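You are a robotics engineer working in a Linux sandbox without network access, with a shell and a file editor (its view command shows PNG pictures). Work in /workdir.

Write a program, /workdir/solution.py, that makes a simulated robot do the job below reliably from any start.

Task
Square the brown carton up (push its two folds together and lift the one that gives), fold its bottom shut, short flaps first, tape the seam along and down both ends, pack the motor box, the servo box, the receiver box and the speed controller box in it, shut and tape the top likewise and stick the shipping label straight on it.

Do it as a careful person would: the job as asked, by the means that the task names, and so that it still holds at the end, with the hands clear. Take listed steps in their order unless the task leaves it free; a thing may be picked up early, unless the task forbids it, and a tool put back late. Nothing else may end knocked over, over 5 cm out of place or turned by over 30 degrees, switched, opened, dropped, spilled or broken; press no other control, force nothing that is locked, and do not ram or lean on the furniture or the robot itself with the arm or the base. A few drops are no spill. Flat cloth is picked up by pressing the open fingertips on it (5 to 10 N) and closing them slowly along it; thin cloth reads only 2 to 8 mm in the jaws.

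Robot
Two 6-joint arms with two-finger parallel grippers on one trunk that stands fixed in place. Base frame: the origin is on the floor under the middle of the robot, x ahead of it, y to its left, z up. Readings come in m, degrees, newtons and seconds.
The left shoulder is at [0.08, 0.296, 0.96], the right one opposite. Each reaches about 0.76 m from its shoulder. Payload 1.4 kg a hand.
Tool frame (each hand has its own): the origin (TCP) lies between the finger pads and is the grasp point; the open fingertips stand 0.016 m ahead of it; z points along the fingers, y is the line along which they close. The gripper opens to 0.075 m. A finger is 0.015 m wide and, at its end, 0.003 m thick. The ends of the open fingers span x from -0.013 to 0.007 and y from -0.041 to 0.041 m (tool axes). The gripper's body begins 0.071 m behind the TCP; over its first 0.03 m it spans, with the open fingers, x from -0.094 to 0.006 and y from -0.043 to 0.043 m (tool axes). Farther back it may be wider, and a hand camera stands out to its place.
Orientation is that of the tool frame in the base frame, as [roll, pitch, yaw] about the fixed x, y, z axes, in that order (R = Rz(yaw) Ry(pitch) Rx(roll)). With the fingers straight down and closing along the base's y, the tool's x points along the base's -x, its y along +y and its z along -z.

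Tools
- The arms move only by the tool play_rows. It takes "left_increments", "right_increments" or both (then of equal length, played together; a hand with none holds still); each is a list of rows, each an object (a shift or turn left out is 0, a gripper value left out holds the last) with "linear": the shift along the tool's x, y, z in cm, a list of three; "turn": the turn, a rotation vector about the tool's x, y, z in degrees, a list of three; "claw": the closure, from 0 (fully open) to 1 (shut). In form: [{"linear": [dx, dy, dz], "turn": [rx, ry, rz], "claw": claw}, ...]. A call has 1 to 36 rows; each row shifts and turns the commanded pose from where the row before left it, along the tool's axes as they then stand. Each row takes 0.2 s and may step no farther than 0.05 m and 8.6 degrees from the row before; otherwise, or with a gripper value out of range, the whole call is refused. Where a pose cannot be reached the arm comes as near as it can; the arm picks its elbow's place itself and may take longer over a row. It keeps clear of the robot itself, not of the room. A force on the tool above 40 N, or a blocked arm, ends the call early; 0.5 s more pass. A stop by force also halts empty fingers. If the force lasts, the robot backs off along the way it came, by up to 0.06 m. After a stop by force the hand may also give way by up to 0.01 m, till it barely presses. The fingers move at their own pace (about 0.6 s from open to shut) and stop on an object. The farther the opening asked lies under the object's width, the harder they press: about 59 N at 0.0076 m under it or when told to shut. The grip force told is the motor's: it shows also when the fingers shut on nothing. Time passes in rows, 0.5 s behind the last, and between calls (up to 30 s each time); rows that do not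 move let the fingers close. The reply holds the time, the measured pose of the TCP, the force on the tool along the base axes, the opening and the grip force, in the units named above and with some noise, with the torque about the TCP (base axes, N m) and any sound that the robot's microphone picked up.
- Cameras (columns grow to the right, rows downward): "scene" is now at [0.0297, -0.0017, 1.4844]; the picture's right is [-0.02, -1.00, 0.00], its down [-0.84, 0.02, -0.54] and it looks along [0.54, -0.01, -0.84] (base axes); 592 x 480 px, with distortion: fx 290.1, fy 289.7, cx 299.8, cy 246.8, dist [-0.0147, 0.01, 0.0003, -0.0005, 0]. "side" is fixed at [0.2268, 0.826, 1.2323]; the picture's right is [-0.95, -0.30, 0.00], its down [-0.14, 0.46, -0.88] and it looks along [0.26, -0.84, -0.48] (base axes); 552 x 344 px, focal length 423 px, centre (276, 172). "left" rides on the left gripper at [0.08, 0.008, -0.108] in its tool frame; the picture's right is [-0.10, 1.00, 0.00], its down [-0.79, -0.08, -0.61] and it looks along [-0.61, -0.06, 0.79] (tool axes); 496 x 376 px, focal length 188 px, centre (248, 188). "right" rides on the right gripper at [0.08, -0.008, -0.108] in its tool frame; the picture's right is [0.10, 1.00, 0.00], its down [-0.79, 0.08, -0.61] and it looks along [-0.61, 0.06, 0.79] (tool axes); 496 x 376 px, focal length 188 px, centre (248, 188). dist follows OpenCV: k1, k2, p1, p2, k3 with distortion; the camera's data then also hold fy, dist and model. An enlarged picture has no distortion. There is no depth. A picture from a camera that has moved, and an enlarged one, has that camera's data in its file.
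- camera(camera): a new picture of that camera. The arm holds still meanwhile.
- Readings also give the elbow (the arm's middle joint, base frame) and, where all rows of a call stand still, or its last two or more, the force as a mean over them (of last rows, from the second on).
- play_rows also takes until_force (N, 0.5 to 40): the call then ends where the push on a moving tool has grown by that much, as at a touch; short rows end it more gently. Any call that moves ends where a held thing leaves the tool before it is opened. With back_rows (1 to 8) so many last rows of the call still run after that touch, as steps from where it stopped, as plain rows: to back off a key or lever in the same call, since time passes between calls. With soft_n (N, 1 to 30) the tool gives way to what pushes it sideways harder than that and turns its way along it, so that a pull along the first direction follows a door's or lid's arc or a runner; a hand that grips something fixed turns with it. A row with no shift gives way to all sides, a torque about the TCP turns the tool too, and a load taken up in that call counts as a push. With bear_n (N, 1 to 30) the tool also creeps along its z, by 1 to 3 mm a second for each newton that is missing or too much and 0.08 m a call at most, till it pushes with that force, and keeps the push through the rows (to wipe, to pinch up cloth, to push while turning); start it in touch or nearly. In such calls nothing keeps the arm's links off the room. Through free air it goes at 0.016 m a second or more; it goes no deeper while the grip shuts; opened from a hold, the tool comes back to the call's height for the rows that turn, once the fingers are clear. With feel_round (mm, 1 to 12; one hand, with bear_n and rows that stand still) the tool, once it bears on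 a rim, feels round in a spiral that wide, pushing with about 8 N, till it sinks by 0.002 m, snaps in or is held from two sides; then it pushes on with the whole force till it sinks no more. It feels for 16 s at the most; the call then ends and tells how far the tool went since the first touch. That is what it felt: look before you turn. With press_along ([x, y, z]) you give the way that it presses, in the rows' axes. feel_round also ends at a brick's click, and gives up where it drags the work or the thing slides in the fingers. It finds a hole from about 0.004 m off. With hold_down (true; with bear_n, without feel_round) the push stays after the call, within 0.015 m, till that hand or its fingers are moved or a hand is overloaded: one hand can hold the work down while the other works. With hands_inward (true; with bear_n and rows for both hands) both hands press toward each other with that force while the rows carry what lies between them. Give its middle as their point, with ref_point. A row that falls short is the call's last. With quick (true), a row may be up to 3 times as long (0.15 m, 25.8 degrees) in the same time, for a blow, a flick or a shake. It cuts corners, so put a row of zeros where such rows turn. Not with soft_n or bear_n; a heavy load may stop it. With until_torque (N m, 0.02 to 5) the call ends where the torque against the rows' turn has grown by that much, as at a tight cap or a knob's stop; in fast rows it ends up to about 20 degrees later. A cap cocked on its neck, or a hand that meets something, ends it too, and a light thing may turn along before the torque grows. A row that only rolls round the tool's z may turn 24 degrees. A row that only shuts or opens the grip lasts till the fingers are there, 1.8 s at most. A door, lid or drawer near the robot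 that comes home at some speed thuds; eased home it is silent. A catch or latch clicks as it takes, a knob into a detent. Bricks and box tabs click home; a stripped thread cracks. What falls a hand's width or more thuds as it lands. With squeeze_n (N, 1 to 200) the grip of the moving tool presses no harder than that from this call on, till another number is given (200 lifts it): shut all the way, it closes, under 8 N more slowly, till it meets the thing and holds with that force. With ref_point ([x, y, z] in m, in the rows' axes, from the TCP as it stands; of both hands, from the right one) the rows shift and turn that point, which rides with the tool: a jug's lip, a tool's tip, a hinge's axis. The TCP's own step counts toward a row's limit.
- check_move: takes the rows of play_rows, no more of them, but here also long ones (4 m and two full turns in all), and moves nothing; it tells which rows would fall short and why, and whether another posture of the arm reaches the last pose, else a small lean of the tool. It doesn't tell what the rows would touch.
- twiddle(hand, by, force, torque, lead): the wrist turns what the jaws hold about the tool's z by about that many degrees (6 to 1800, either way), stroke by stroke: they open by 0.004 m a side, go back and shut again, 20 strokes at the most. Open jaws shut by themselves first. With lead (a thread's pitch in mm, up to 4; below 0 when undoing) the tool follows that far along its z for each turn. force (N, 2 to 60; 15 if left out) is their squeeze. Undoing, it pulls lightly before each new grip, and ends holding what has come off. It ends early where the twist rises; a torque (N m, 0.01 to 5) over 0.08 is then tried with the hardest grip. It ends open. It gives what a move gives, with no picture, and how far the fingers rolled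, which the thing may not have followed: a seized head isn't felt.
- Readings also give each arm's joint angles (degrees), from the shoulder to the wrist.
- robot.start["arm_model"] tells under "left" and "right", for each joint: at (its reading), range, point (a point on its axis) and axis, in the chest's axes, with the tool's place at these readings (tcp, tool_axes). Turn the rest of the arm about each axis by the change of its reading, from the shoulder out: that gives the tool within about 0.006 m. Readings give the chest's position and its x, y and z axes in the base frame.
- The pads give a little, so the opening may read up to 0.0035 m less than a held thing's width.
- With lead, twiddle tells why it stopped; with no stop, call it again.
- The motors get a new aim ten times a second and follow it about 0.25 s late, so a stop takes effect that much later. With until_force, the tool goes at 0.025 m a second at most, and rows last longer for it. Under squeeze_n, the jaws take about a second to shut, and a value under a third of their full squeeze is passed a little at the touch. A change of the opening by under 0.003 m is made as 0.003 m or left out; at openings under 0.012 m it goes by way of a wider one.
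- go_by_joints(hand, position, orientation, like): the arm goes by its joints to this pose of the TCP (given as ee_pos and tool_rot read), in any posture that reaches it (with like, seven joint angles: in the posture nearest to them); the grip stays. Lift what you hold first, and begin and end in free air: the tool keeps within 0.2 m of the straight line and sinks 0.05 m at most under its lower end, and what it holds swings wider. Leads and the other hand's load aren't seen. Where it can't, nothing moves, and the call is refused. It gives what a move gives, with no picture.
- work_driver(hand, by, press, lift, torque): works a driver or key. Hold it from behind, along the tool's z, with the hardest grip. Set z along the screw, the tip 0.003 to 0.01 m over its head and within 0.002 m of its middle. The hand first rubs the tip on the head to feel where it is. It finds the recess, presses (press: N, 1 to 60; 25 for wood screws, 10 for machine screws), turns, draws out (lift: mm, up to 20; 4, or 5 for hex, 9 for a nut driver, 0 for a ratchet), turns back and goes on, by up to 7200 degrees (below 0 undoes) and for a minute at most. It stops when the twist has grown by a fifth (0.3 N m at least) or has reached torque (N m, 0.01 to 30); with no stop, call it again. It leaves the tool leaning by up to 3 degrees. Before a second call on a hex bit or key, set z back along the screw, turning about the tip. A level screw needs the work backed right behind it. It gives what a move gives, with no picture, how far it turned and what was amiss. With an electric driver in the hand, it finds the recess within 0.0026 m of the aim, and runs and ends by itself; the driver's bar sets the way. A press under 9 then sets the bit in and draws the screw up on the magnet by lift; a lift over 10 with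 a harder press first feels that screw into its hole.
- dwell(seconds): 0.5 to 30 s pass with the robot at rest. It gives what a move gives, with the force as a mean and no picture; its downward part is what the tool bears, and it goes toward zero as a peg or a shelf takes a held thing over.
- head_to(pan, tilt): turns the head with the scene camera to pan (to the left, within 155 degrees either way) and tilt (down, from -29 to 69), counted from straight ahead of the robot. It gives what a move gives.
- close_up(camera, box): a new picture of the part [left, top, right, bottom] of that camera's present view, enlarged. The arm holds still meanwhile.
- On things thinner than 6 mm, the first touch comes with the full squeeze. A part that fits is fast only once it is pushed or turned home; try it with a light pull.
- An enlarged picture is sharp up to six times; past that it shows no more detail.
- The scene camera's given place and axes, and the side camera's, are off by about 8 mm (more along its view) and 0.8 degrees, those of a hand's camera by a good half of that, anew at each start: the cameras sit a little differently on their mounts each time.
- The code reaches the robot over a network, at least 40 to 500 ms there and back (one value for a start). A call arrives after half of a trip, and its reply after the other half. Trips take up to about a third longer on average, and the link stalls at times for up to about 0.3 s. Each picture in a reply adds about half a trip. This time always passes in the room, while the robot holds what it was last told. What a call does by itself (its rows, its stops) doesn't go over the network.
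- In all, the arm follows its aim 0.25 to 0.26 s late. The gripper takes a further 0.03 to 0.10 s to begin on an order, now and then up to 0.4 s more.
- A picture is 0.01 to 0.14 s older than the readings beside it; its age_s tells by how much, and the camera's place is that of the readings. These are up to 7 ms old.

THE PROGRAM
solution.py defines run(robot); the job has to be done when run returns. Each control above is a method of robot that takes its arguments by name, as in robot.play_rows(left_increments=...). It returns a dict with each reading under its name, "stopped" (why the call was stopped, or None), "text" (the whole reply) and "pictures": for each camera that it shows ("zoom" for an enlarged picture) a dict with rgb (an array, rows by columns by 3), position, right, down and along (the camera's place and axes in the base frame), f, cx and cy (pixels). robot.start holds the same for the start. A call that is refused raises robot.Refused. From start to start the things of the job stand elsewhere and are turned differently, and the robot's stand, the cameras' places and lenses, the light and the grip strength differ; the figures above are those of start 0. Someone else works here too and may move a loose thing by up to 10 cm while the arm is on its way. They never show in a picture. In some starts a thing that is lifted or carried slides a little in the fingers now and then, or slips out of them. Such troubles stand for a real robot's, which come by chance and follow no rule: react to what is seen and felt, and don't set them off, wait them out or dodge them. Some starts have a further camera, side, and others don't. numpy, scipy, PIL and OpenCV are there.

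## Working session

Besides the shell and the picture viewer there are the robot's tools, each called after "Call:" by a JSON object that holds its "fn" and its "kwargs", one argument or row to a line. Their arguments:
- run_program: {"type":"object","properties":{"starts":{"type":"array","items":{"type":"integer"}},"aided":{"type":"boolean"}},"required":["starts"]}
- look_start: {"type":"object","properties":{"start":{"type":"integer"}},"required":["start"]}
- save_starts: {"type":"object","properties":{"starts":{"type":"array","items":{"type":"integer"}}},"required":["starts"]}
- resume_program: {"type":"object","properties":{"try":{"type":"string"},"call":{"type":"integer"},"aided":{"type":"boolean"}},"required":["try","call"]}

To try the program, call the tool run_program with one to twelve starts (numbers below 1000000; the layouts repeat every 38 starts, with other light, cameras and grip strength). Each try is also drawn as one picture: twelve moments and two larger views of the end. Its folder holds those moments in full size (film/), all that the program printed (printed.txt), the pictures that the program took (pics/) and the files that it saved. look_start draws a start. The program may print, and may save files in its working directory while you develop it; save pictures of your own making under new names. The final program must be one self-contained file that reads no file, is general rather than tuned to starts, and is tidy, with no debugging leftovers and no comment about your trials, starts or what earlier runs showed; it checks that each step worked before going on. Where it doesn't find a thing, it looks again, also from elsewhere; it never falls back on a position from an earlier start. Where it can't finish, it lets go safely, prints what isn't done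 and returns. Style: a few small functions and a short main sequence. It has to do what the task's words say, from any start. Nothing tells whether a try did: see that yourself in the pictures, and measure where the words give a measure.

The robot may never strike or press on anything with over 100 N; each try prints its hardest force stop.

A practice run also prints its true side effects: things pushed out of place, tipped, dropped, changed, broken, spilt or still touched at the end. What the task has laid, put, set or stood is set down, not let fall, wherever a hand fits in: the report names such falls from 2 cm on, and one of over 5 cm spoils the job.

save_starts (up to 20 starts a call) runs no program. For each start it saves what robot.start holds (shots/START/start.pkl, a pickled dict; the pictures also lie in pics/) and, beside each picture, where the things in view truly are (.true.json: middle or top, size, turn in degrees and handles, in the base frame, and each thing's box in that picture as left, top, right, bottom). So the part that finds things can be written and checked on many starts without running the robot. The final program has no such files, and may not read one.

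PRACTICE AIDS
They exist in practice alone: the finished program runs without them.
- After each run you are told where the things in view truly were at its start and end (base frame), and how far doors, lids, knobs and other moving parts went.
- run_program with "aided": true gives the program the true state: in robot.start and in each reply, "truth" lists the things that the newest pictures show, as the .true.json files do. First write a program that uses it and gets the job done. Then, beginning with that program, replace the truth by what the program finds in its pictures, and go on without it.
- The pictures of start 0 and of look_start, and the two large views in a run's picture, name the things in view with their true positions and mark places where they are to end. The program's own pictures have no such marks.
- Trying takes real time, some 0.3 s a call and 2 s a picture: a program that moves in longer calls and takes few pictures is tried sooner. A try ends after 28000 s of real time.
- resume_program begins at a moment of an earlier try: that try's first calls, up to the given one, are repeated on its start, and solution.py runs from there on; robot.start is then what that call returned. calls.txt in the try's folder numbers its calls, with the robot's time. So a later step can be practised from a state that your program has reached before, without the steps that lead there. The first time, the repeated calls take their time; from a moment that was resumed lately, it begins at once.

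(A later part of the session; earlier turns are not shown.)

```bash
cd /workdir; cat src/fold.py
```

```text
def stance(rig, height=TABLE):
    """The carton's middle at a height, the direction of its seam and the level direction to the right of that."""
    s = rot(Z, rig.carton[2]) @ X
    return vec(*rig.carton[:2], height), s, np.cross(s, Z)


def expect(rig, place=None, yaw=None, roll=None, angles={}):
    """Notes how the carton should stand after a move. angles: new values of shear and flaps by their index."""
    x = rig.carton.copy()
    x[:2], x[2] = x[:2] if place is None else place[:2], x[2] if yaw is None else yaw
    x[list(angles)] = list(angles.values())
    note_carton(rig, x, rig.roll if roll is None else roll)


def come_to_carton(rig, poses, openings={}):
    """Takes both hands to poses near the carton, and makes sure that it is still there."""
    for hand in ("right", "left"):
        rig.travel(hand, poses[hand], opening=openings.get(hand, 0))
    before = rig.carton
    if follow_carton(rig, 0.11) > 0.012:
        raise Trouble("the carton has been moved")
    note_carton(rig, before, rig.roll)


def drag_flat(rig, goal):
    """Slides the flat carton toward a goal under two fingertips, as upright as the reach allows, lest they dig in."""
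    start = rig.carton

    def tip(hand, part, height=0.0, force=0 * Z):
        x = start + part * (goal - start)
        place = vec(*x[:2], TABLE + 0.009 + height) + rot(Z, x[2] - start[2]) @ spots[hand]
        return loaded(hand, at(place, leaning(180 - splay * SIDE[hand], tilt, 0)), force)
    found = []
    for (splay, tilt), near, shift, turn in itertools.product(((0, 10), (0, 20), (20, 30), (45, 38)), (0, 0.03, 0.06), (0, -0.04, 0.04), (0, -20, 20)):
        spots = {hand: vec(-near, shift, 0) + 0.085 * SIDE[hand] * rot(Z, turn) @ Y for hand in HANDS}
        if (np.abs(np.array(list(spots.values())) @ rot(Z, start[2]))[:, :2] < (0.16, 0.11)).all():
            room = 0.012
            for part in (0, 0.35, 0.7, 1):
                balls = [rig.balls(hand, rig.joints(hand, tip(hand, part)), 0) for hand in HANDS]
                room = min(room, clearance(balls[0], [], balls[1][0])[0] / 2, *[rig.ease(hand, [tip(hand, part), tip(hand, part, 0.04)], 0, ["table", "carton", OTHER[hand]]) for hand in HANDS])
                found += [(room + 0.01 * part - tilt / 9000 - near / 90, spots, splay, tilt, part)] * (part > 0)
    _, spots, splay, tilt, part = max(found, key=lambda f: f[0])
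    come_to_carton(rig, {hand: tip(hand, 0, 0.04) for hand in HANDS})
    pull = {hand: 3 * unit(tip(hand, part)[0] - tip(hand, 0)[0] + 1e-6) - 8 * Z for hand in HANDS}
    ways = {hand: [tip(hand, 0, 0.008), tip(hand, 0, 0, -8 * Z), *[tip(hand, t * part, 0, pull[hand]) for t in np.linspace(0.1, 1, 7)],
                   tip(hand, part, 0, -4 * Z), tip(hand, part, 0.04)] for hand in HANDS}
    end = start + part * (goal - start)
    expect(rig, end, end[2])
    must(rig, ways, step=0.012)


def lay_straight(rig):
    def straight():
        x = find_carton(rig)
        return np.abs(x[:2] - goal[:2]).max() < 0.025 and abs(x[2] - 90) < 8 and squaring_room(rig, x) > 0.006
    goal = flat_goal(rig)
    persist(rig, straight, lambda: drag_flat(rig, goal), "the flat carton does not come to lie straight", 6)


def fold_tips(x, off, height=0.0):
    """Poses of the shut fingertips so far outside the flat carton's two folds."""
    axes = rot(Z, x[2] - 90)
    return {hand: at(vec(*x[:2], TABLE + 0.002 + height) + SIDE[hand] * (0.18 + off) * axes[:, 1], axes @ rot(X, tilt) @ DOWN)
            for hand, tilt in (("left", -40), ("right", 53))}


def push_folds(rig, higher):
    """Pushes the two folds together, lifts the right one, and leads it on past square so that the creases take a set."""
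    middle, s, n = stance(rig)
    level = rot(Z, rig.carton[2] - 90) @ DOWN
    off = {"left": 0.007, "right": 0.02}
    come_to_carton(rig, {hand: fold_tips(rig.carton, off[hand], 0.035)[hand] for hand in HANDS})
    must(rig, {hand: [fold_tips(rig.carton, off[hand], height)[hand] for height in (0.008, -0.004)] for hand in HANDS}, step=0.005)
    floor = {hand: rig.tip(hand)[2] + 0.00013 * rig.force(hand)[2] for hand in HANDS}
    anchor = vec(*rig.tip("left")[:2], floor["left"])

    def left(force):
        return loaded("left", at(anchor, rot(n, -40) @ level), -force * unit(0.6 * s + Z))

    def right(angle, tilt, lift, force, beyond=0.0):
        place = anchor - (0.21 + 0.15 * cosd(angle) + beyond) * s + (0.15 * sind(angle) + floor["right"] - floor["left"] + lift) * Z
        return loaded("right", at(place, rot(n, tilt) @ level), force)

    def pushing(*steps):
        return {"left": [left(6 + 0.5 * push) for _, push, _, _ in steps],
                "right": [right(angle, tilt, lift, push * unit((0.21 + 0.15 * cosd(angle)) * s - (0.15 * sind(angle) + lift) * Z)) for angle, push, tilt, lift in steps]}
    # the fold gives only to a fingertip that meets it between its two layers
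    lift = higher
    for beyond in (0.027, 0.019, 0.012, 0.005):
        must(rig, {"left": [left(8)], "right": [right(0, 53, lift, 0 * Z, beyond)]})
        lift += 0.8 * (floor["right"] + higher - rig.tip("right")[2])
    must(rig, {"right": [right(0, 53, lift, 0 * Z, -0.003)]}, step=0.004)
    expect(rig, middle + 0.07 * s, angles={3: 85})
    must(rig, pushing((2, 8, 53, 0.001), (2, 16, 53, 0.016), (5, 20, 55, 0.026), (15, 17, 55, 0.021), (30, 11, 55, 0.016), (45, 7, 55, 0.016)), step=0.008)
    if not rig.move(pushing((60, 5, 55, 0.011), (75, 4, 50, 0.006), (90, 4, 45, 0.001), (100, 4, 40, -0.002)), step=0.008, until_force=22):
        rig.move({"right": [right(angle, 53, 0.016, 0 * Z) for angle in (60, 45, 30, 15)] + [right(0, 53, 0.01, 0 * Z, 0.03)]}, step=0.012)
        expect(rig, middle, angles={3: 2})
        raise Trouble("the fold has not given")
    must(rig, {"right": [right(100, 35, 0.002, 3 * s - 8 * Z, 0.006)]}, step=0.004)
    must(rig, {"left": [at(anchor + 0.02 * s + 0.03 * Z, rot(n, -40) @ level), at(anchor + 0.06 * s + 0.1 * Z, rot(n, -30) @ level)]})
    park(rig, ["left"])
    must(rig, {"right": [right(angle, 35, 0.002, 3 * s - 8 * Z, 0.006) for angle in (110, 120, 130, 142)]}, step=0.008)
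    rig.reply = rig.robot.dwell(seconds=15)
    must(rig, {"right": [right(angle, 35, 0.005, -8 * Z, 0.006) for angle in range(140, 79, -10)] + [right(80, 35, 0.04, 0 * Z, 0.02)]}, step=0.012)


def rack(rig, last):
    """Leads the upper wall over to an angle under one fingertip, holds it there and lets it come back."""
    middle, s, _ = stance(rig)
    first = rig.carton[3]

    def top(angle, height=0.0, force=0 * Z):
        place = middle + (0.075 * cosd(first) + 0.04 - 0.15 * cosd(angle)) * s + (0.15 * sind(angle) + 0.007 + height) * Z
        return loaded("left", at(place, leaning(160, 20, 0)), force)
    rig.travel("left", top(first, 0.04), opening=0)
    must(rig, {"left": [top(angle, 0, 2 * np.sign(last - first) * s - 8 * Z) for angle in np.linspace(first, last, 9)]}, step=0.008)
    rig.reply = rig.robot.dwell(seconds=15)
    must(rig, {"left": [top(angle, 0.002, -8 * Z) for angle in np.linspace(last, 88, 8)] + [top(88, 0.04)]}, step=0.01)


def square_up(rig):
    heights, angles = itertools.cycle((0.006, 0.0045, 0.0075)), itertools.chain([112], itertools.count(146, 4))

    def act():
        if rig.carton[3] < 8:
            lay_straight(rig)
            push_folds(rig, next(heights))
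        else:
            rack(rig, min(next(angles), 160))
    persist(rig, lambda: find_carton(rig, [(3, np.arange(2, 110, 2))])[3] > 83, act, "the carton does not square up", 6)


def wall_tip(hand, place, yaw, off=0.0, force=0.0):
    """A shut fingertip at an end wall. The right hand turns along, or the finger's flank would meet the wall."""
    out, swing = SIDE[hand] * rot(Z, yaw) @ X, (yaw - 90) * (hand == "right")
    return loaded(hand, at(place + (0.1126 + off) * out, leaning(105 * SIDE[hand] + swing / 2, 45, 20 + swing)), -force * out)


def carry(rig, way, goal, roll):
    """Takes the carton by its end walls between two fingertips, on which it can turn, and leads them through places and yaws."""
    def tips(*steps):
        return {hand: [up(wall_tip(hand, *where, off, force), max(off - 0.015, 0)) for where, off, force in steps] for hand in HANDS}
    # till its bottom is taped, the carton shears under a firm pinch
    pinch = 15 if rig.carton[4:6].min() > 85 else 10 if rig.roll else 13
    come_to_carton(rig, first_of(tips((way[0], 0.032, 0))))
    must(rig, tips((way[0], 0.012, 0), (way[0], -0.002, 0), (way[0], 0, pinch)), step=0.006)
    must(rig, tips((way[1], 0, pinch)), step=0.005)
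    if np.linalg.norm(rig.tip("left") - rig.tip("right")) > 0.203:
        expect(rig, goal, way[-1][1], roll)
    else:
        way = way[:1] * 3
    must(rig, tips(*[(where, 0, pinch) for where in way[2:]], (way[-1], 0, 0), (way[-1], 0.025, 0)), step=0.012)


def slide_way(start, yaw, goal, goal_yaw):
    return [(start + (vec(*goal[:2], start[2]) - start) * t, yaw + (goal_yaw - yaw) * t) for t in np.linspace(0, 1, 7)]


def move_carton(rig, goal, yaw, slack=0.012, twist=4):
    """Slides and turns the standing carton to a place."""
    def there():
        x = find_carton(rig)
        return np.linalg.norm(x[:2] - goal) < slack and abs(x[2] - yaw) < twist

    def act():
        carry(rig, slide_way(stance(rig, HINGE[rig.roll] - 0.025)[0], rig.carton[2], goal, yaw), goal, rig.roll)
    persist(rig, there, act, "the carton does not come to its place")


def tip_over(rig, goal):
    """Rolls the carton a quarter turn away from the robot, over its far edge, and slides it to a place."""
    near, high, depth, tall = {0: (0.037, 0.0935, 0.1265, 0.0785), 90: (0.055, 0.155, 0.0785, 0.1265), 180: (0.035, 0.0865, 0.0525, 0.0785)}[rig.roll]
    middle, s, n = stance(rig, TABLE + high)
    back, foot = near + depth, max(0.33, rig.edges[0] + 0.03)
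    way = [(middle - near * n, rig.carton[2])]
    if abs(rig.carton[2] - 90) > 15:
        way = slide_way(*way[0], vec(foot + 0.01, goal[1]), 90)
    (start, yaw), balance = way[-1], np.degrees(np.arctan2(back, high))
    arc = [vec(foot + high * sind(t) - back * cosd(t), goal[1], TABLE + high * cosd(t) + back * sind(t))
           for t in np.r_[np.linspace(0, balance, 5)[1:], np.linspace(balance, 90, 5)[1:]]]
    way += [(vec(*(start + (arc[3] - start) * t)[:2], p[2] + 0.008 * t), yaw + (90 - yaw) * t) for t, p in zip((0.08, 0.38, 0.7, 1), arc)]
    # the edge may have stayed behind, so the arc runs out wide
    way += [(p + 0.009 * k * X, 90) for k, p in enumerate(arc[4:])] + [(arc[-1] + vec(0.03, 0, -0.005), 90), (vec(goal[0] + high - tall, goal[1], arc[-1][2] - 0.002), 90)]
    carry(rig, way, goal, rig.roll + 90)


def roll_to(rig, roll, goal):
    def there():
        find_carton(rig, rolls=[roll - 90, roll])
        return rig.roll == roll

    def act():
        if rig.roll == 0 and rig.carton[3] < 83:
            square_up(rig)
        tip_over(rig, goal)
    persist(rig, there, act, "the carton does not tip over")


def stand_up(rig):
    roll_to(rig, 90, rolling_place(rig))
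    move_carton(rig, rolling_place(rig), 90, 0.025, 10)


def flap_spot(hinge, inward, angle, radius, off):
    """A place so far along a flap that is folded in by an angle, and so far off its outer face."""
    return hinge + radius * (sind(angle) * inward + cosd(angle) * Z) + off * (sind(angle) * Z - cosd(angle) * inward)


def short_tips(rig, *steps):
    """Poses of both hands' open fingers at the short flaps. steps: angle, lean, radius and distance from the flap."""
    top, s, _ = stance(rig, HINGE[rig.roll] - 0.0035)
    return {hand: [at(flap_spot(top - 0.105 * inward, inward, angle, radius, off), frame(inward * sind(lean) - Z * cosd(lean), x=-inward))
                   for angle, lean, radius, off in steps] for hand in HANDS for inward in [-SIDE[hand] * s]}


def first_of(ways):
    return {hand: way[0] for hand, way in ways.items()}


def upper_flaps(rig, kind):
    """The indices of the upper pair of long (0) or short (2) flaps among the carton's values."""
    return [(4 if rig.roll == 90 else 8) + kind + k for k in (0, 1)]


def flap_angles(rig, kind, low, high):
    return find_carton(rig, [(k, np.arange(low, high, 3.0)) for k in upper_flaps(rig, kind)])[upper_flaps(rig, kind)]


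def expect_flaps(rig, kind, angle):
    expect(rig, angles=dict.fromkeys(upper_flaps(rig, kind), angle))


def fold_short_flaps(rig):
    """Folds both short flaps in, far past level, and holds them there till they stay about level."""
    def act():
        least = rig.carton[upper_flaps(rig, 2)].min()
        under = [(-80, 40, 0.115, 0.01), (-80, 40, 0.075, 0.01), (-70, 40, 0.065, 0.012)] if least < -25 else [(least, 40, 0.066, 0.03)]
        fold = [(angle, 40, 0.058, 0.006) for angle in (-45, -20, 0, 20, 45, 70, 90) if angle > least - 6]
        over = [(110, 40, 0.058), (125, 36, 0.055)] + ([(150, 28, 0.05), (158, 18, 0.05)] if rig.roll == 90 else [(140, 30, 0.05), (152, 24, 0.05)])
        come_to_carton(rig, first_of(short_tips(rig, *under)), {hand: OPEN for hand in HANDS})
        must(rig, short_tips(rig, *under, *fold[:1]), step=0.02)
        expect_flaps(rig, 2, 86)
        must(rig, short_tips(rig, *fold[1:]), step=0.013)
        must(rig, short_tips(rig, *[(*step, 0.006) for step in over]), step=0.015)
        rig.reply = rig.robot.dwell(seconds=15)
        must(rig, short_tips(rig, *[(*step, 0.012) for step in over[::-1]], (90, 40, 0.058, 0.012), (65, 40, 0.058, 0.012), (30, 40, 0.07, 0.04)), step=0.02)
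    persist(rig, lambda: flap_angles(rig, 2, -75, 110).min() > 72, act, "the short flaps do not stay down", 3)


def spread_short_flaps(rig):
    """Bends the short top flaps outward, so that a hand can get in."""
    def act():
        least = rig.carton[10:].max()
        inside = short_tips(rig, (least, 40, 0.058, -0.034))
        come_to_carton(rig, {hand: up(way[0], 0.035) for hand, way in inside.items()}, {hand: OPEN for hand in HANDS})
        steps = [(angle, 40, 0.058, off) for angle, off in ((0, -0.022), (-20, -0.014), (-40, -0.008), (-60, -0.005), (-80, -0.005), (-100, -0.005), (-112, -0.005))]
        must(rig, {hand: inside[hand] + way for hand, way in short_tips(rig, *[step for step in steps if step[0] < least + 10]).items()}, step=0.015)
        expect_flaps(rig, 2, -62)
        rig.reply = rig.robot.dwell(seconds=3)
        must(rig, short_tips(rig, *[(angle, 40, 0.058, -0.008) for angle in (-100, -80, -60)], (-55, 40, 0.058, -0.04)), step=0.02)
    persist(rig, lambda: flap_angles(rig, 2, -90, 30).max() < -48, act, "the top flaps do not stay open", 3)


def spread_long_flaps(rig):
    """Bends the long top flaps a little outward, one hand against the other, so that the short ones will pass between them."""
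    def tips(*steps):
        top, s, n = stance(rig, HINGE[rig.roll])
        return {hand: [at(flap_spot(top - 0.0768 * inward + 0.005 * along, inward, angle, radius, off), rot(Z, swing) @ frame(along * sind(40) - Z * cosd(40), x=-along))
                       for angle, radius, off in steps] for hand, inward, along, swing in (("left", -n, -s, 25), ("right", n, s, 0))}

    def act():
        come_to_carton(rig, first_of(tips((0, 0.11, -0.022))))
        must(rig, tips((0, 0.058, -0.022), *[(angle, 0.058, -0.005) for angle in (0, -15, -30, -48)]), step=0.01)
        expect_flaps(rig, 0, -18)
        rig.reply = rig.robot.dwell(seconds=3)
        must(rig, tips((-20, 0.058, -0.005), (0, 0.058, -0.01), (0, 0.11, -0.015)), step=0.015)
    persist(rig, lambda: flap_angles(rig, 0, -36, 20).max() < -2, act, "the long top flaps do not stay open", 3)


def long_tip(rig, hand, angle, radius=0.061, off=0.004, push=0.0, down=0.0):
    """A hand's aim at its long flap: the left with one open finger, the right with the shut ones."""
    top, s, n = stance(rig, HINGE[rig.roll])
    inward, lean = SIDE[hand] * n, rot(Z, -120) @ s
    R = frame(n * sind(25) - Z * cosd(25), x=-s) if hand == "left" else frame(-lean * sind(55) - Z * cosd(55), x=lean)
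    point = TIP + 0.039 * np.sign(R[:, 1] @ n) * (hand == "left") * Y
    return loaded(hand, at(flap_spot(top - 0.0768 * inward, inward, angle, radius, off), R, point), push * inward - down * Z, point)


def crease_long_flaps(rig):
    """Folds each long flap down while the other hand steadies the carton. They spring back about half way."""
    tip = functools.partial(long_tip, rig)
    arc = ((8, 3.5, 0), (24, 5.5, 1), (40, 5, 3), (58, 3, 4.5), (75, 1.5, 6))
    first = min(0, *rig.carton[upper_flaps(rig, 0)])
    come_to_carton(rig, {hand: tip(hand, first, 0.07, 0.038 + first / 2000) for hand in HANDS}, {"left": OPEN})
    must(rig, {hand: [tip(hand, first, radius, 0.02), tip(hand, 0, radius)] for hand, radius in (("left", 0.061), ("right", 0.028))}, step=0.02)
    expect_flaps(rig, 0, 55)
    must(rig, {"left": [tip("left", angle, push=push, down=down) for angle, push, down in arc] + [tip("left", 90, 0.066, down=10)],
               "right": [tip("right", 0, 0.028, push=push) for _, push, _ in arc] + [tip("right", 0, 0.028)]}, step=0.04)
    must(rig, {"right": [tip("right", 0, 0.028, 0.012), tip("right", 0, off=0.012), tip("right", 0)]}, step=0.02)
    must(rig, {"right": [tip("right", angle, push=push, down=down) for angle, push, down in arc] + [tip("right", 90, 0.056, down=7)],
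               "left": [tip("left", 90, 0.066, push=push, down=10) for _, push, _ in arc] + [tip("left", 90, 0.066, down=7)]}, step=0.04)
    rig.reply = rig.robot.dwell(seconds=10)
    must(rig, {hand: [up(rig.pose(hand), 0.075)] for hand in HANDS})


def fold_long_flaps(rig):
    move_carton(rig, rig.station, rig.seam)
    persist(rig, lambda: flap_angles(rig, 0, -30, 90).min() > 38, lambda: crease_long_flaps(rig), "the long flaps do not fold", 3)
```

```bash
cd /workdir; cat src/tape.py src/label.py src/steps.py
```

```text
# the grip for taping, with the hand's camera toward the roll
TAPING = rot(Y, -10) @ rot(Z, 180)


def gun_grip(gun, grip=TAPING):
    """The hand's pose on the gun's handle, in a grip given as its turn against the gun."""
    roller, axes = gun
    return roller + axes @ vec(-0.21, 0.033, -0.004), axes @ grip @ DOWN


def in_hand(points, grip=TAPING):
    """Points of the gun in the axes of the hand that holds it."""
    p, R = gun_grip((np.zeros(3), LEVEL), grip)
    return (points - p) @ R


def gun_ease(rig, guns, grip):
    return rig.ease("left", [up(gun_grip(gun, grip), height) for gun in guns for height in (0.01, 0.1)], 0.06, ["tape gun", "right", "table"])


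def moving_grip(rig, *guns):
    """The grip with the most room at all these places of the gun."""
    return max([rot(Y, -lean) for lean in range(0, 51, 5)] + [TAPING], key=lambda grip: min(gun_ease(rig, guns, grip), 0.03))


def gun_balls(grip=TAPING):
    return np.column_stack([in_hand(GUN_BALLS[:, :3], grip), GUN_BALLS[:, 3]])


def take_gun(rig, grip):
    park(rig, ["left"])
    gun = find(rig, "tape gun")
    rig.travel("left", up(gun_grip(gun, grip), 0.07), opening=0.06)
    gun = spot_handle(rig.picture("left"), gun)
    if gun is None:
        raise Trouble("the tape gun has been moved")
    pose = gun_grip(gun, grip)
    pick_up(rig, "left", "tape gun", pose, gun_balls(grip), 0.021, FULL)
    rig.home = rig.home or gun
    rig.weight["left"] = 4.0, in_hand(vec(-0.125, 0.04, 0), grip)
    must(rig, {"left": [up(pose, 0.1)]}, step=0.02)


def put_gun(rig, gun, grip):
    set_down(rig, "left", gun_grip(gun, grip))
    note(rig, "tape gun", gun)


def gun_rests(rig, home):
    """Places for the gun at which the hand can take it either way round, the handiest first."""
    front, _, left = rig.edges
    others = rig.things["feeder"] + rig.things["card"] + [(vec(*rig.station, TABLE), LEVEL, vec(0.3, 0.2, 0.1))]
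    others += [block for name in BOXES for block in rig.things.get(name, ())]
    for spot, turn in itertools.product(table_spots(rig, vec(0.36, 0.42), 0.05), (0, -10, 10)):
        axes = rot(Z, heading(spot - vec(0.06, 0.3, 0)) + 85 + turn)
        gun = spot + 0.029 * Z - axes @ vec(-0.21, 0.033, 0), axes
        hub = gun[0] + axes @ HUB_PLACE
        if hub[0] > front + 0.065 and hub[1] < left - 0.09 and clearance(np.column_stack([gun[0] + GUN_BALLS[:, :3] @ axes.T, GUN_BALLS[:, 3]]), others) > 0.015:
            if gun_ease(rig, [gun], TAPING) > 0.02 and gun_ease(rig, [gun, home], moving_grip(rig, gun, home)) > 0.004:
                yield gun


def move_gun(rig, goal, slack):
    def there():
        park(rig)
        roller, axes = find(rig, "tape gun")
        return np.linalg.norm(roller - goal[0] + (axes - goal[1]) @ HUB_PLACE) < slack and np.linalg.norm(turn_of(axes.T @ goal[1])) < 10

    def act():
        grip = moving_grip(rig, rig.seen["tape gun"], goal)
        take_gun(rig, grip)
        put_gun(rig, goal, grip)
    persist(rig, there, act, "the tape gun does not come to its place")


def ready_gun(rig):
    """Lays the gun across, so that the hand can take it in the turned grip."""
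    park(rig)
    rig.rest = next(gun_rests(rig, find(rig, "tape gun")), None)
    if rig.rest is None:
        raise Trouble("there is no room to turn the tape gun")
    move_gun(rig, rig.rest, 0.03)


def return_gun(rig):
    move_gun(rig, rig.home, 0.03)


def holding(rig, height, down=0.0, back=0.0, dip=0.0):
    """The right hand's aim with its open fingers on both long flaps, near the far end. dip: how far the left finger is turned down."""
    top, s, n = stance(rig, HINGE[rig.roll] + 0.007)
    lean = rot(Z, -122) @ s
    R = frame(-Z * cosd(70) - lean * sind(70), x=lean) @ rot(Z, -dip)
    return loaded("right", at(top + 0.058 * s - 0.008 * n + height * Z, R), -down * Z - back * s)


def hold_flaps(rig):
    """Presses the long flaps shut, the left one first, lest a fingertip get under it."""
    rig.travel("right", holding(rig, 0.085, dip=12), opening=OPEN)
    expect_flaps(rig, 0, 90)
    must(rig, {"right": [holding(rig, 0.06, dip=12), holding(rig, 0.03, 4, dip=12), holding(rig, 0.012, 7, dip=10), holding(rig, 0.003, 10), holding(rig, 0, 15, 2)]}, step=0.02)
    follow_carton(rig, 0.03)


def roller_at(rig, along, height, tilt, ahead=0.0, down=0.0):
    """The left hand's aim for the gun's roller at a place by the seam, pushing ahead and down."""
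    top, s, n = stance(rig, HINGE[rig.roll] + 0.002)
    nose = -Z * cosd(tilt) - s * sind(tilt)
    gun = top + along * s + height * Z, np.column_stack([nose, np.cross(nose, n), -n])
    return loaded("left", gun_grip(gun), ahead * s - down * Z, in_hand(np.zeros(3)))


def taping_room(rig, place, yaw):
    """The least room that the carton, the arms and the gun would have while taping at a place."""
    trial, fixed, rooms = copy.copy(rig), FIXED + rig.things["feeder"] + rig.things["card"], []
    for trial.roll in HINGE:
        trial.carton = np.r_[place, yaw, 90, np.zeros(8)]
        points = (-0.15, -0.02, -8), (-0.14, -0.04, -8), (-0.118, 0.022, -8), (0.135, -0.008, 55), (0.118, -0.06, 55), (0.16, -0.06, 35)
        left = np.array([joints_for("left", *roller_at(trial, *point)) for point in points])
        right = np.array([joints_for("right", *pose) for pose in (holding(trial, 0), holding(trial, 0.085), long_tip(trial, "right", 0, 0.07, 0.038))])
        balls, (middle, s, n) = arm_balls("left", left, 0.02, gun_balls()), stance(trial, TABLE + 0.05)
        rooms += [clearance(balls, fixed).min(), clearance(balls[:3], [], arm_balls("right", right, OPEN)[0]).min() - 0.015, 2 * leeway(left), 2 * leeway(right),
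                  clearance(np.r_[middle, 0.12][None], fixed)]
    return min(rooms)


def choose_station(rig):
    """Settles where the carton stands while it is shut and taped, and the heading of its seam."""
    near = rolling_place(rig)[0]
    trials = [(vec(x, y), yaw) for x in np.arange(near, max(near, 0.44) + 0.011, 0.01) for y in np.arange(0, 0.11, 0.02) for yaw in range(24, 46, 3)]
    rig.station, rig.seam = max(trials, key=lambda trial: taping_room(rig, *trial))


def roller_place(rig):
    """Where the roller is: along the seam, across it and over it."""
    (p, R), (top, s, n) = rig.pose("left"), stance(rig, HINGE[rig.roll] + 0.002)
    return (p + R @ in_hand(np.zeros(3)) - top) @ np.column_stack([s, n, Z])


def roll_tape(rig, shift, *legs):
    """Leads the roller along legs of way points, shifted along and across the seam, and steers it back onto the seam after each."""
    _, s, n = stance(rig)
    for leg in legs:
        rig.move({"left": [(p + shift[0] * s + shift[1] * n, R) for p, R in [roller_at(rig, *point) for point in leg]]}, step=0.009, turn=5)
        shift[1] -= np.clip(0.7 * roller_place(rig)[1], -0.008, 0.008)


def clamp(rig, back, height, ahead=0.0, down=0.0):
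    """The right hand's aim with one finger on the taped seam and the other behind the near end wall."""
    top, s, n = stance(rig, HINGE[rig.roll] + 0.002)
    R = frame(s * sind(30) - Z * cosd(30), x=n)
    point = TIP + 0.039 * np.sign(R[:, 1] @ s) * Y
    return loaded("right", at(top - (0.0464 + back) * s + height * Z, R, point), ahead * s - down * Z, point)


def start_strip(rig, shift):
    """Rolls the tape up the near end and onto the held flaps, and takes the holding hand away. Tells whether it has taken."""
    p, R = roller_at(rig, -0.15, -0.02, -8)
    rig.travel("left", (p - 0.05 * stance(rig)[2], R))
    must(rig, {"left": [(p, R)]}, step=0.015)
    rig.heard = ""
    roll_tape(rig, shift, [(-0.14, -0.04, -8)], [(-0.116, -0.04, -8, 5)])
    shift[0] = np.clip(roller_place(rig)[0] + 0.12, -0.01, 0.025)
    roll_tape(rig, shift, [(-0.12, -0.04, -8, 4.5), (-0.12, -0.002, -8, 4.5), (-0.12, 0.012, -8, 4), (-0.114, 0.024, -8, 2), (-0.092, 0.024, -6)])
    for height in (0.034, 0.044):
        if roller_place(rig)[0] < shift[0] - 0.106:
            roll_tape(rig, shift, [(-0.088, height, -6)])
    roll_tape(rig, shift, [(-0.088, 0.012, -6, 0, 2)])
    if roller_place(rig)[0] < shift[0] - 0.104:
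        return False
    roll_tape(rig, shift, [(-0.085, 0.012, -6, 0, 8)], [(-0.063, 0.012, -2, 0, 8)])
    p, R = holding(rig, 0.05)
    must(rig, {"right": [(p, R), (p + 0.015 * Z + 0.11 * stance(rig)[2], R)]})
    return "rip" in rig.heard and "snap" not in rig.heard


def lay_strip(rig, shift):
    """Rolls the tape along the seam till the roller drops over the far edge, while the right hand keeps the carton from sliding."""
    roll_tape(rig, shift, [(-0.005, 0.012, 8, 0, 8)], [(0.055, 0.012, 25, 0, 8)])
    follow_carton(rig, 0.03)
    rig.travel("right", clamp(rig, 0.02, 0.03))
    rig.move({"right": [clamp(rig, 0.01, 0.005), clamp(rig, 0, 0, 0, 10)]}, step=0.01)
    roll_tape(rig, shift, [(0.075, 0.012, 38, 0, 5), (0.085, 0.012, 47, 0, 2)])
    level = roller_place(rig)[2]
    for along in np.arange(0.112, 0.16, 0.006):
        roll_tape(rig, shift, [(along, level - 0.022, 49)])
        if roller_place(rig)[2] < level - 0.013:
            break


def end_strip(rig, shift):
    """Rolls the tape down the far end, where the blade cuts it as the gun is tilted."""
    shift[0] = roller_place(rig)[0] - 0.124
    rig.move({"right": [clamp(rig, 0, 0, 4, 10)]})
    roll_tape(rig, shift, [(0.12, -0.012, 52), (0.12, -0.012, 52, -5)], [(0.12, -0.03, 54, -5), (0.12, -0.061, 55, -5)])
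    for tilt in (45, 35, 28, 21):
        if "snap" not in rig.heard:
            roll_tape(rig, shift, [(0.12, -0.061, tilt, -5)])
    roll_tape(rig, shift, [(0.125, -0.06, 38), (0.145, -0.055, 38)])
    rig.move({"right": [clamp(rig, 0, 0, 0, 5), clamp(rig, 0.01, 0.03), clamp(rig, 0.03, 0.06)]})


def run_tape(rig):
    fold_long_flaps(rig)
    take_gun(rig, TAPING)
    if follow_carton(rig, 0.11) > 0.012:
        raise Trouble("the carton has been moved")
    hold_flaps(rig)
    shift = np.zeros(2)
    if start_strip(rig, shift):
        lay_strip(rig, shift)
        end_strip(rig, shift)
    else:
        rig.move({"left": [up(rig.pose("left"), 0.03), roller_at(rig, -0.15, 0.04, -8)]}, step=0.02)
        rig.move({"right": [up(rig.pose("right"), 0.07)]})
        expect_flaps(rig, 0, 55)
    park(rig, ["right"])
    put_gun(rig, rig.rest, TAPING)


def bare_spots(rig, pic, line):
    """At how many places of a line the colour is neither fuller nor glossier than that of the card on either side."""
    def colour(aside):
        u, v = np.clip(project(pic, line + np.multiply.outer((-aside, aside), stance(rig)[2])[:, None]).astype(int), 0, np.array(pic["shown"].shape[::-1]) - 1).T
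        return colours(pic["rgb"])[1:, v, u]
    return (colour(0.005).min(axis=2) < colour(0.04).max(axis=2) + [[0.14], [0.04]]).all(axis=0).sum()


def far_end_picture(rig):
    """The end that the head cannot see, through the left hand's open fingers."""
    top, s, _ = stance(rig, HINGE[rig.roll])

    def view(turn, tilt):
        way = rig.carton[2] + turn
        return top + 0.11 * s + 0.085 * rot(Z, way) @ X + 0.065 * Z, leaning(180, tilt, way + 180)
    turn, tilt = max(itertools.product(range(30, 61, 5), range(0, 41, 10)), key=lambda v: min(rig.ease("left", [view(*v)], OPEN), 0.025) - (v[0] + v[1]) / 1e4)
    rig.travel("left", view(turn, tilt), opening=OPEN)
    return rig.picture("left", top + 0.11 * s, 0.1)


def taped(rig):
    """Whether the tape shows along the seam and down both ends."""
    find_carton(rig)
    top, s, _ = stance(rig, HINGE[rig.roll] + 0.002)
    near, far = ([top + end * s - depth * Z for depth in (0.012, 0.018, 0.024)] for end in (-0.109, 0.109))
    seam = [top + along * s for along in np.linspace(-0.095, 0.095, 12)]
    return bare_spots(rig, rig.picture("scene", top, 0.2), seam + near) <= 1 and bare_spots(rig, far_end_picture(rig), far) <= 1


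def tape_seam(rig):
    persist(rig, lambda: taped(rig), lambda: run_tape(rig), "the tape does not hold", 3)


def turn_upright(rig):
    roll_to(rig, 180, rolling_place(rig) + (0.03, 0))
    roll_to(rig, 270, packing_place(rig))
    move_carton(rig, packing_place(rig), 90)


def packing_place(rig):
    return vec(max(0.38, rig.edges[0] + 0.065), 0.0)


def slot_grip(name):
    """The lean and the offset with which a box is held for its place in the carton."""
    _, where, along = SLOTS[name]
    return 6 + 150 * (where + along), along, 0


def slot_way(rig, name, shift=0.0):
    """The right hand's poses from over the carton down to a box's place in it."""
    floor, s, n = stance(rig, TABLE + 0.0075)
    (lane, where, _), (lean, along, _), half = SLOTS[name], slot_grip(name), rig.seen[name][2]
    poses = []
    for height, out, extra in ((0.19, 1, 18 - lean), (0.12, 1, (18 - lean) / 4), (0.075, 1, 0), (0.048, 0.15, 0), (0.004, 0, 0)):
        axes = rot(Z, rig.carton[2]) @ rot(X, -9 if lane > 0 else 7 * (1 - out)) @ rot(Y, -extra)
        middle = floor + (half[2] + height) * Z + (lane + out * (0.008 - 0.75 * lane)) * n + (where + shift - out * (where + along - 0.015) * (out == 1 or where > 0)) * s
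        poses.append(box_grip((middle, axes, half), lean, along))
    return poses


def in_carton(rig, name):
    """Whether the right hand's camera sees a box of this colour in the carton."""
    floor, s, n = stance(rig, TABLE + 0.02)
    rig.travel("right", slot_way(rig, name)[0])
    pic = rig.picture("right", floor, 0.16)
    inside = covered(pic, project(pic, floor + CUBE * (0.103, 0.073, 0.015) @ np.array([s, n, Z])))
    return (coloured(pic, *BOXES[name][1]) & inside).sum() * pixel_size(pic, floor) ** 2 > 0.0006


def pack_box(rig, name):
    def grip(block):
        return best_grip(rig, "right", name, block, [slot_grip(name)])
    flap_angles(rig, 2, -90, 30)
    for _ in range(2):
        if not grip(find(rig, name)):
            shift_box(rig, name, [("right", vec(0.36, -0.34), grip)])
            park(rig)
    if not grip(rig.seen[name]):
        raise Trouble("the %s cannot be taken" % name)
    take_box(rig, "right", name, *grip(rig.seen[name]))
    rig.travel("right", slot_way(rig, name)[0])
    slide = check_hold(rig, "right", name, *slot_grip(name)[:2], 0.013)
    way = slot_way(rig, name, -slide)
    must(rig, {"right": way[1:-1]}, step=0.015)
    for shift in (0, -0.008, 0.008):
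        over, place = slot_way(rig, name, shift - slide)[-2:]
        rig.move({"right": [over]})
        rig.move({"right": [place]}, step=0.01, until_force=14)
        if rig.pose("right")[0][2] < place[0][2] + 0.008:
            break
    release(rig, "right", 0.011)
    rig.move({"right": way[-2::-1]}, step=0.025)


def pack(rig):
    for name in SLOTS:
        persist(rig, lambda: in_carton(rig, name), lambda: pack_box(rig, name), "the %s does not get into the carton" % name)


def label_grip(label, swing, bend, back=0.0, height=0.0):
    """The left hand's pose with one fingertip over and one under the label's near end, which it bends up."""
    middle, axes = label
    return at(middle + axes @ vec(-0.044 - back, 0, height), axes @ rot(Y, bend) @ rot(Z, swing) @ frame(X, y=Z))


def label_place(rig):
    top, s, n = stance(rig, HINGE[270] + 0.002)
    return top - 0.012 * s - 0.026 * n, rot(Z, rig.carton[2])


def least_bend(rig, label, swing):
    """The least bend of the label with which the hand has room at the feeder."""
    for bend in range(10, 46, 5):
        if rig.ease("left", [label_grip(label, swing, bend, *step) for step in ((-0.005, 0), (0.03, 0), (0.02, 0.09))], 0.024, ["right", "feeder"]) > 0.008:
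            return bend
    return 50


def take_label(rig):
    """Pinches the label's end where it stands out over the feeder and peels it off. Tells the fingers' swing."""
    park(rig)
    label = find(rig, "label")
    swing = min(range(-15, -41, -5), key=lambda swing: least_bend(rig, label, swing) + abs(swing + 25) / 2)
    rig.travel("left", label_grip(label, swing, least_bend(rig, label, swing), 0.02, 0.09), opening=0.024)
    near = spot_label(rig.picture("left", label[0], 0.12))
    if near is None or np.linalg.norm(near[0] - label[0]) > 0.03:
        raise Trouble("the label has been moved")
    grip = functools.partial(label_grip, note(rig, "label", near), swing, least_bend(rig, near, swing))
    must(rig, {"left": [grip(0.025, 0.03), grip(0.025)]}, step=0.02)
    rig.settle({"left": grip(0.025)})
    must(rig, {"left": [(rig.aim("left")[0] + 0.025 * near[1][:, 0], rig.aim("left")[1])]}, step=0.01)
    rig.grip("left", 0)
    must(rig, {"left": [grip(0, 0.01), grip(0.01, 0.03), grip(0.02, 0.09)]}, step=0.008)
    rig.load["left"] = np.array([(*(TIP + rot(Y, swing) @ vec(side, -0.15 * far, far)), 0.02) for side in (-0.025, 0.025) for far in (0.03, 0.06, 0.09)])
    return swing


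def rubbing(rig, along, across, height=0.0, force=0.0):
    """The right hand's aim with its shut fingertips at a place on the label."""
    (middle, axes), lean = label_place(rig), rot(Z, rig.carton[2] - 118) @ X
    return loaded("right", at(middle + axes @ vec(along, across, 0.003 + height), frame(-Z * cosd(42) - lean * sind(42), x=lean)), -force * Z)


def steadying(rig, height, force=0.0):
    """The left hand's aim with its shut fingertips on the carton, beyond the label."""
    top, s, n = stance(rig, HINGE[270] + 0.005)
    return loaded("left", at(top + 0.088 * s - 0.045 * n + height * Z, leaning(rig.carton[2] + 90, 40, rig.carton[2] - 90)), -force * Z)


def stick_label(rig):
    """Lays the label down, far end first, presses that end on, lets go of the other and rubs it all down."""
    swing = take_label(rig)

    def grip(back, height):
        return label_grip(label_place(rig), swing, 33, back, height)
    for _ in range(3):
        rig.travel("left", grip(-0.025, 0.09))
        if follow_carton(rig, 0.11) < 0.012:
            break
    rig.settle({"left": grip(-0.025, 0.09)})
    must(rig, {"left": [grip(-0.025, 0.065), grip(-0.015, 0.045), grip(-0.006, 0.025), grip(0, 0.007)]}, step=0.008)
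    rig.load["left"] = ()
    rig.travel("right", rubbing(rig, 0.035, 0, 0.04), opening=0)
    must(rig, {"right": [rubbing(rig, 0.035, 0, 0.005), rubbing(rig, 0.035, 0, 0, 6)]}, step=0.01)
    rig.grip("left", 0.012)
    must(rig, {"left": [grip(0.026, 0.01), grip(0.03, 0.07)]}, step=0.008)
    rig.travel("left", steadying(rig, 0.04), opening=0)
    must(rig, {"left": [steadying(rig, 0.005), steadying(rig, 0, 14)]}, step=0.01)
    strokes = (-0.046, 0), (-0.046, 0.024), (0.046, 0.024), (0.046, -0.024), (-0.046, -0.024)
    must(rig, {"right": [rubbing(rig, *spot, 0, 6) for spot in strokes] + [rubbing(rig, *strokes[-1], 0.05)]}, step=0.012)
    must(rig, {"left": [steadying(rig, 0.05)]}, step=0.012)


def labelled(rig):
    find_carton(rig)
    top = stance(rig, HINGE[270] + 0.002)[0]
    label = spot_label(rig.picture("scene", top, 0.16), top[2])
    return label is not None and np.linalg.norm(label[0] - top) < 0.07


def label_carton(rig):
    move_carton(rig, rig.station, rig.seam, 0.025, 8)
    persist(rig, lambda: labelled(rig), lambda: stick_label(rig), "the label is not on the carton", 3)


STEPS=[calibrate, clear_table, lay_straight, square_up, stand_up, fold_short_flaps, ready_gun, fold_long_flaps, tape_seam, turn_upright, spread_short_flaps, spread_long_flaps, pack, fold_short_flaps, fold_long_flaps, tape_seam, return_gun, label_carton]
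```

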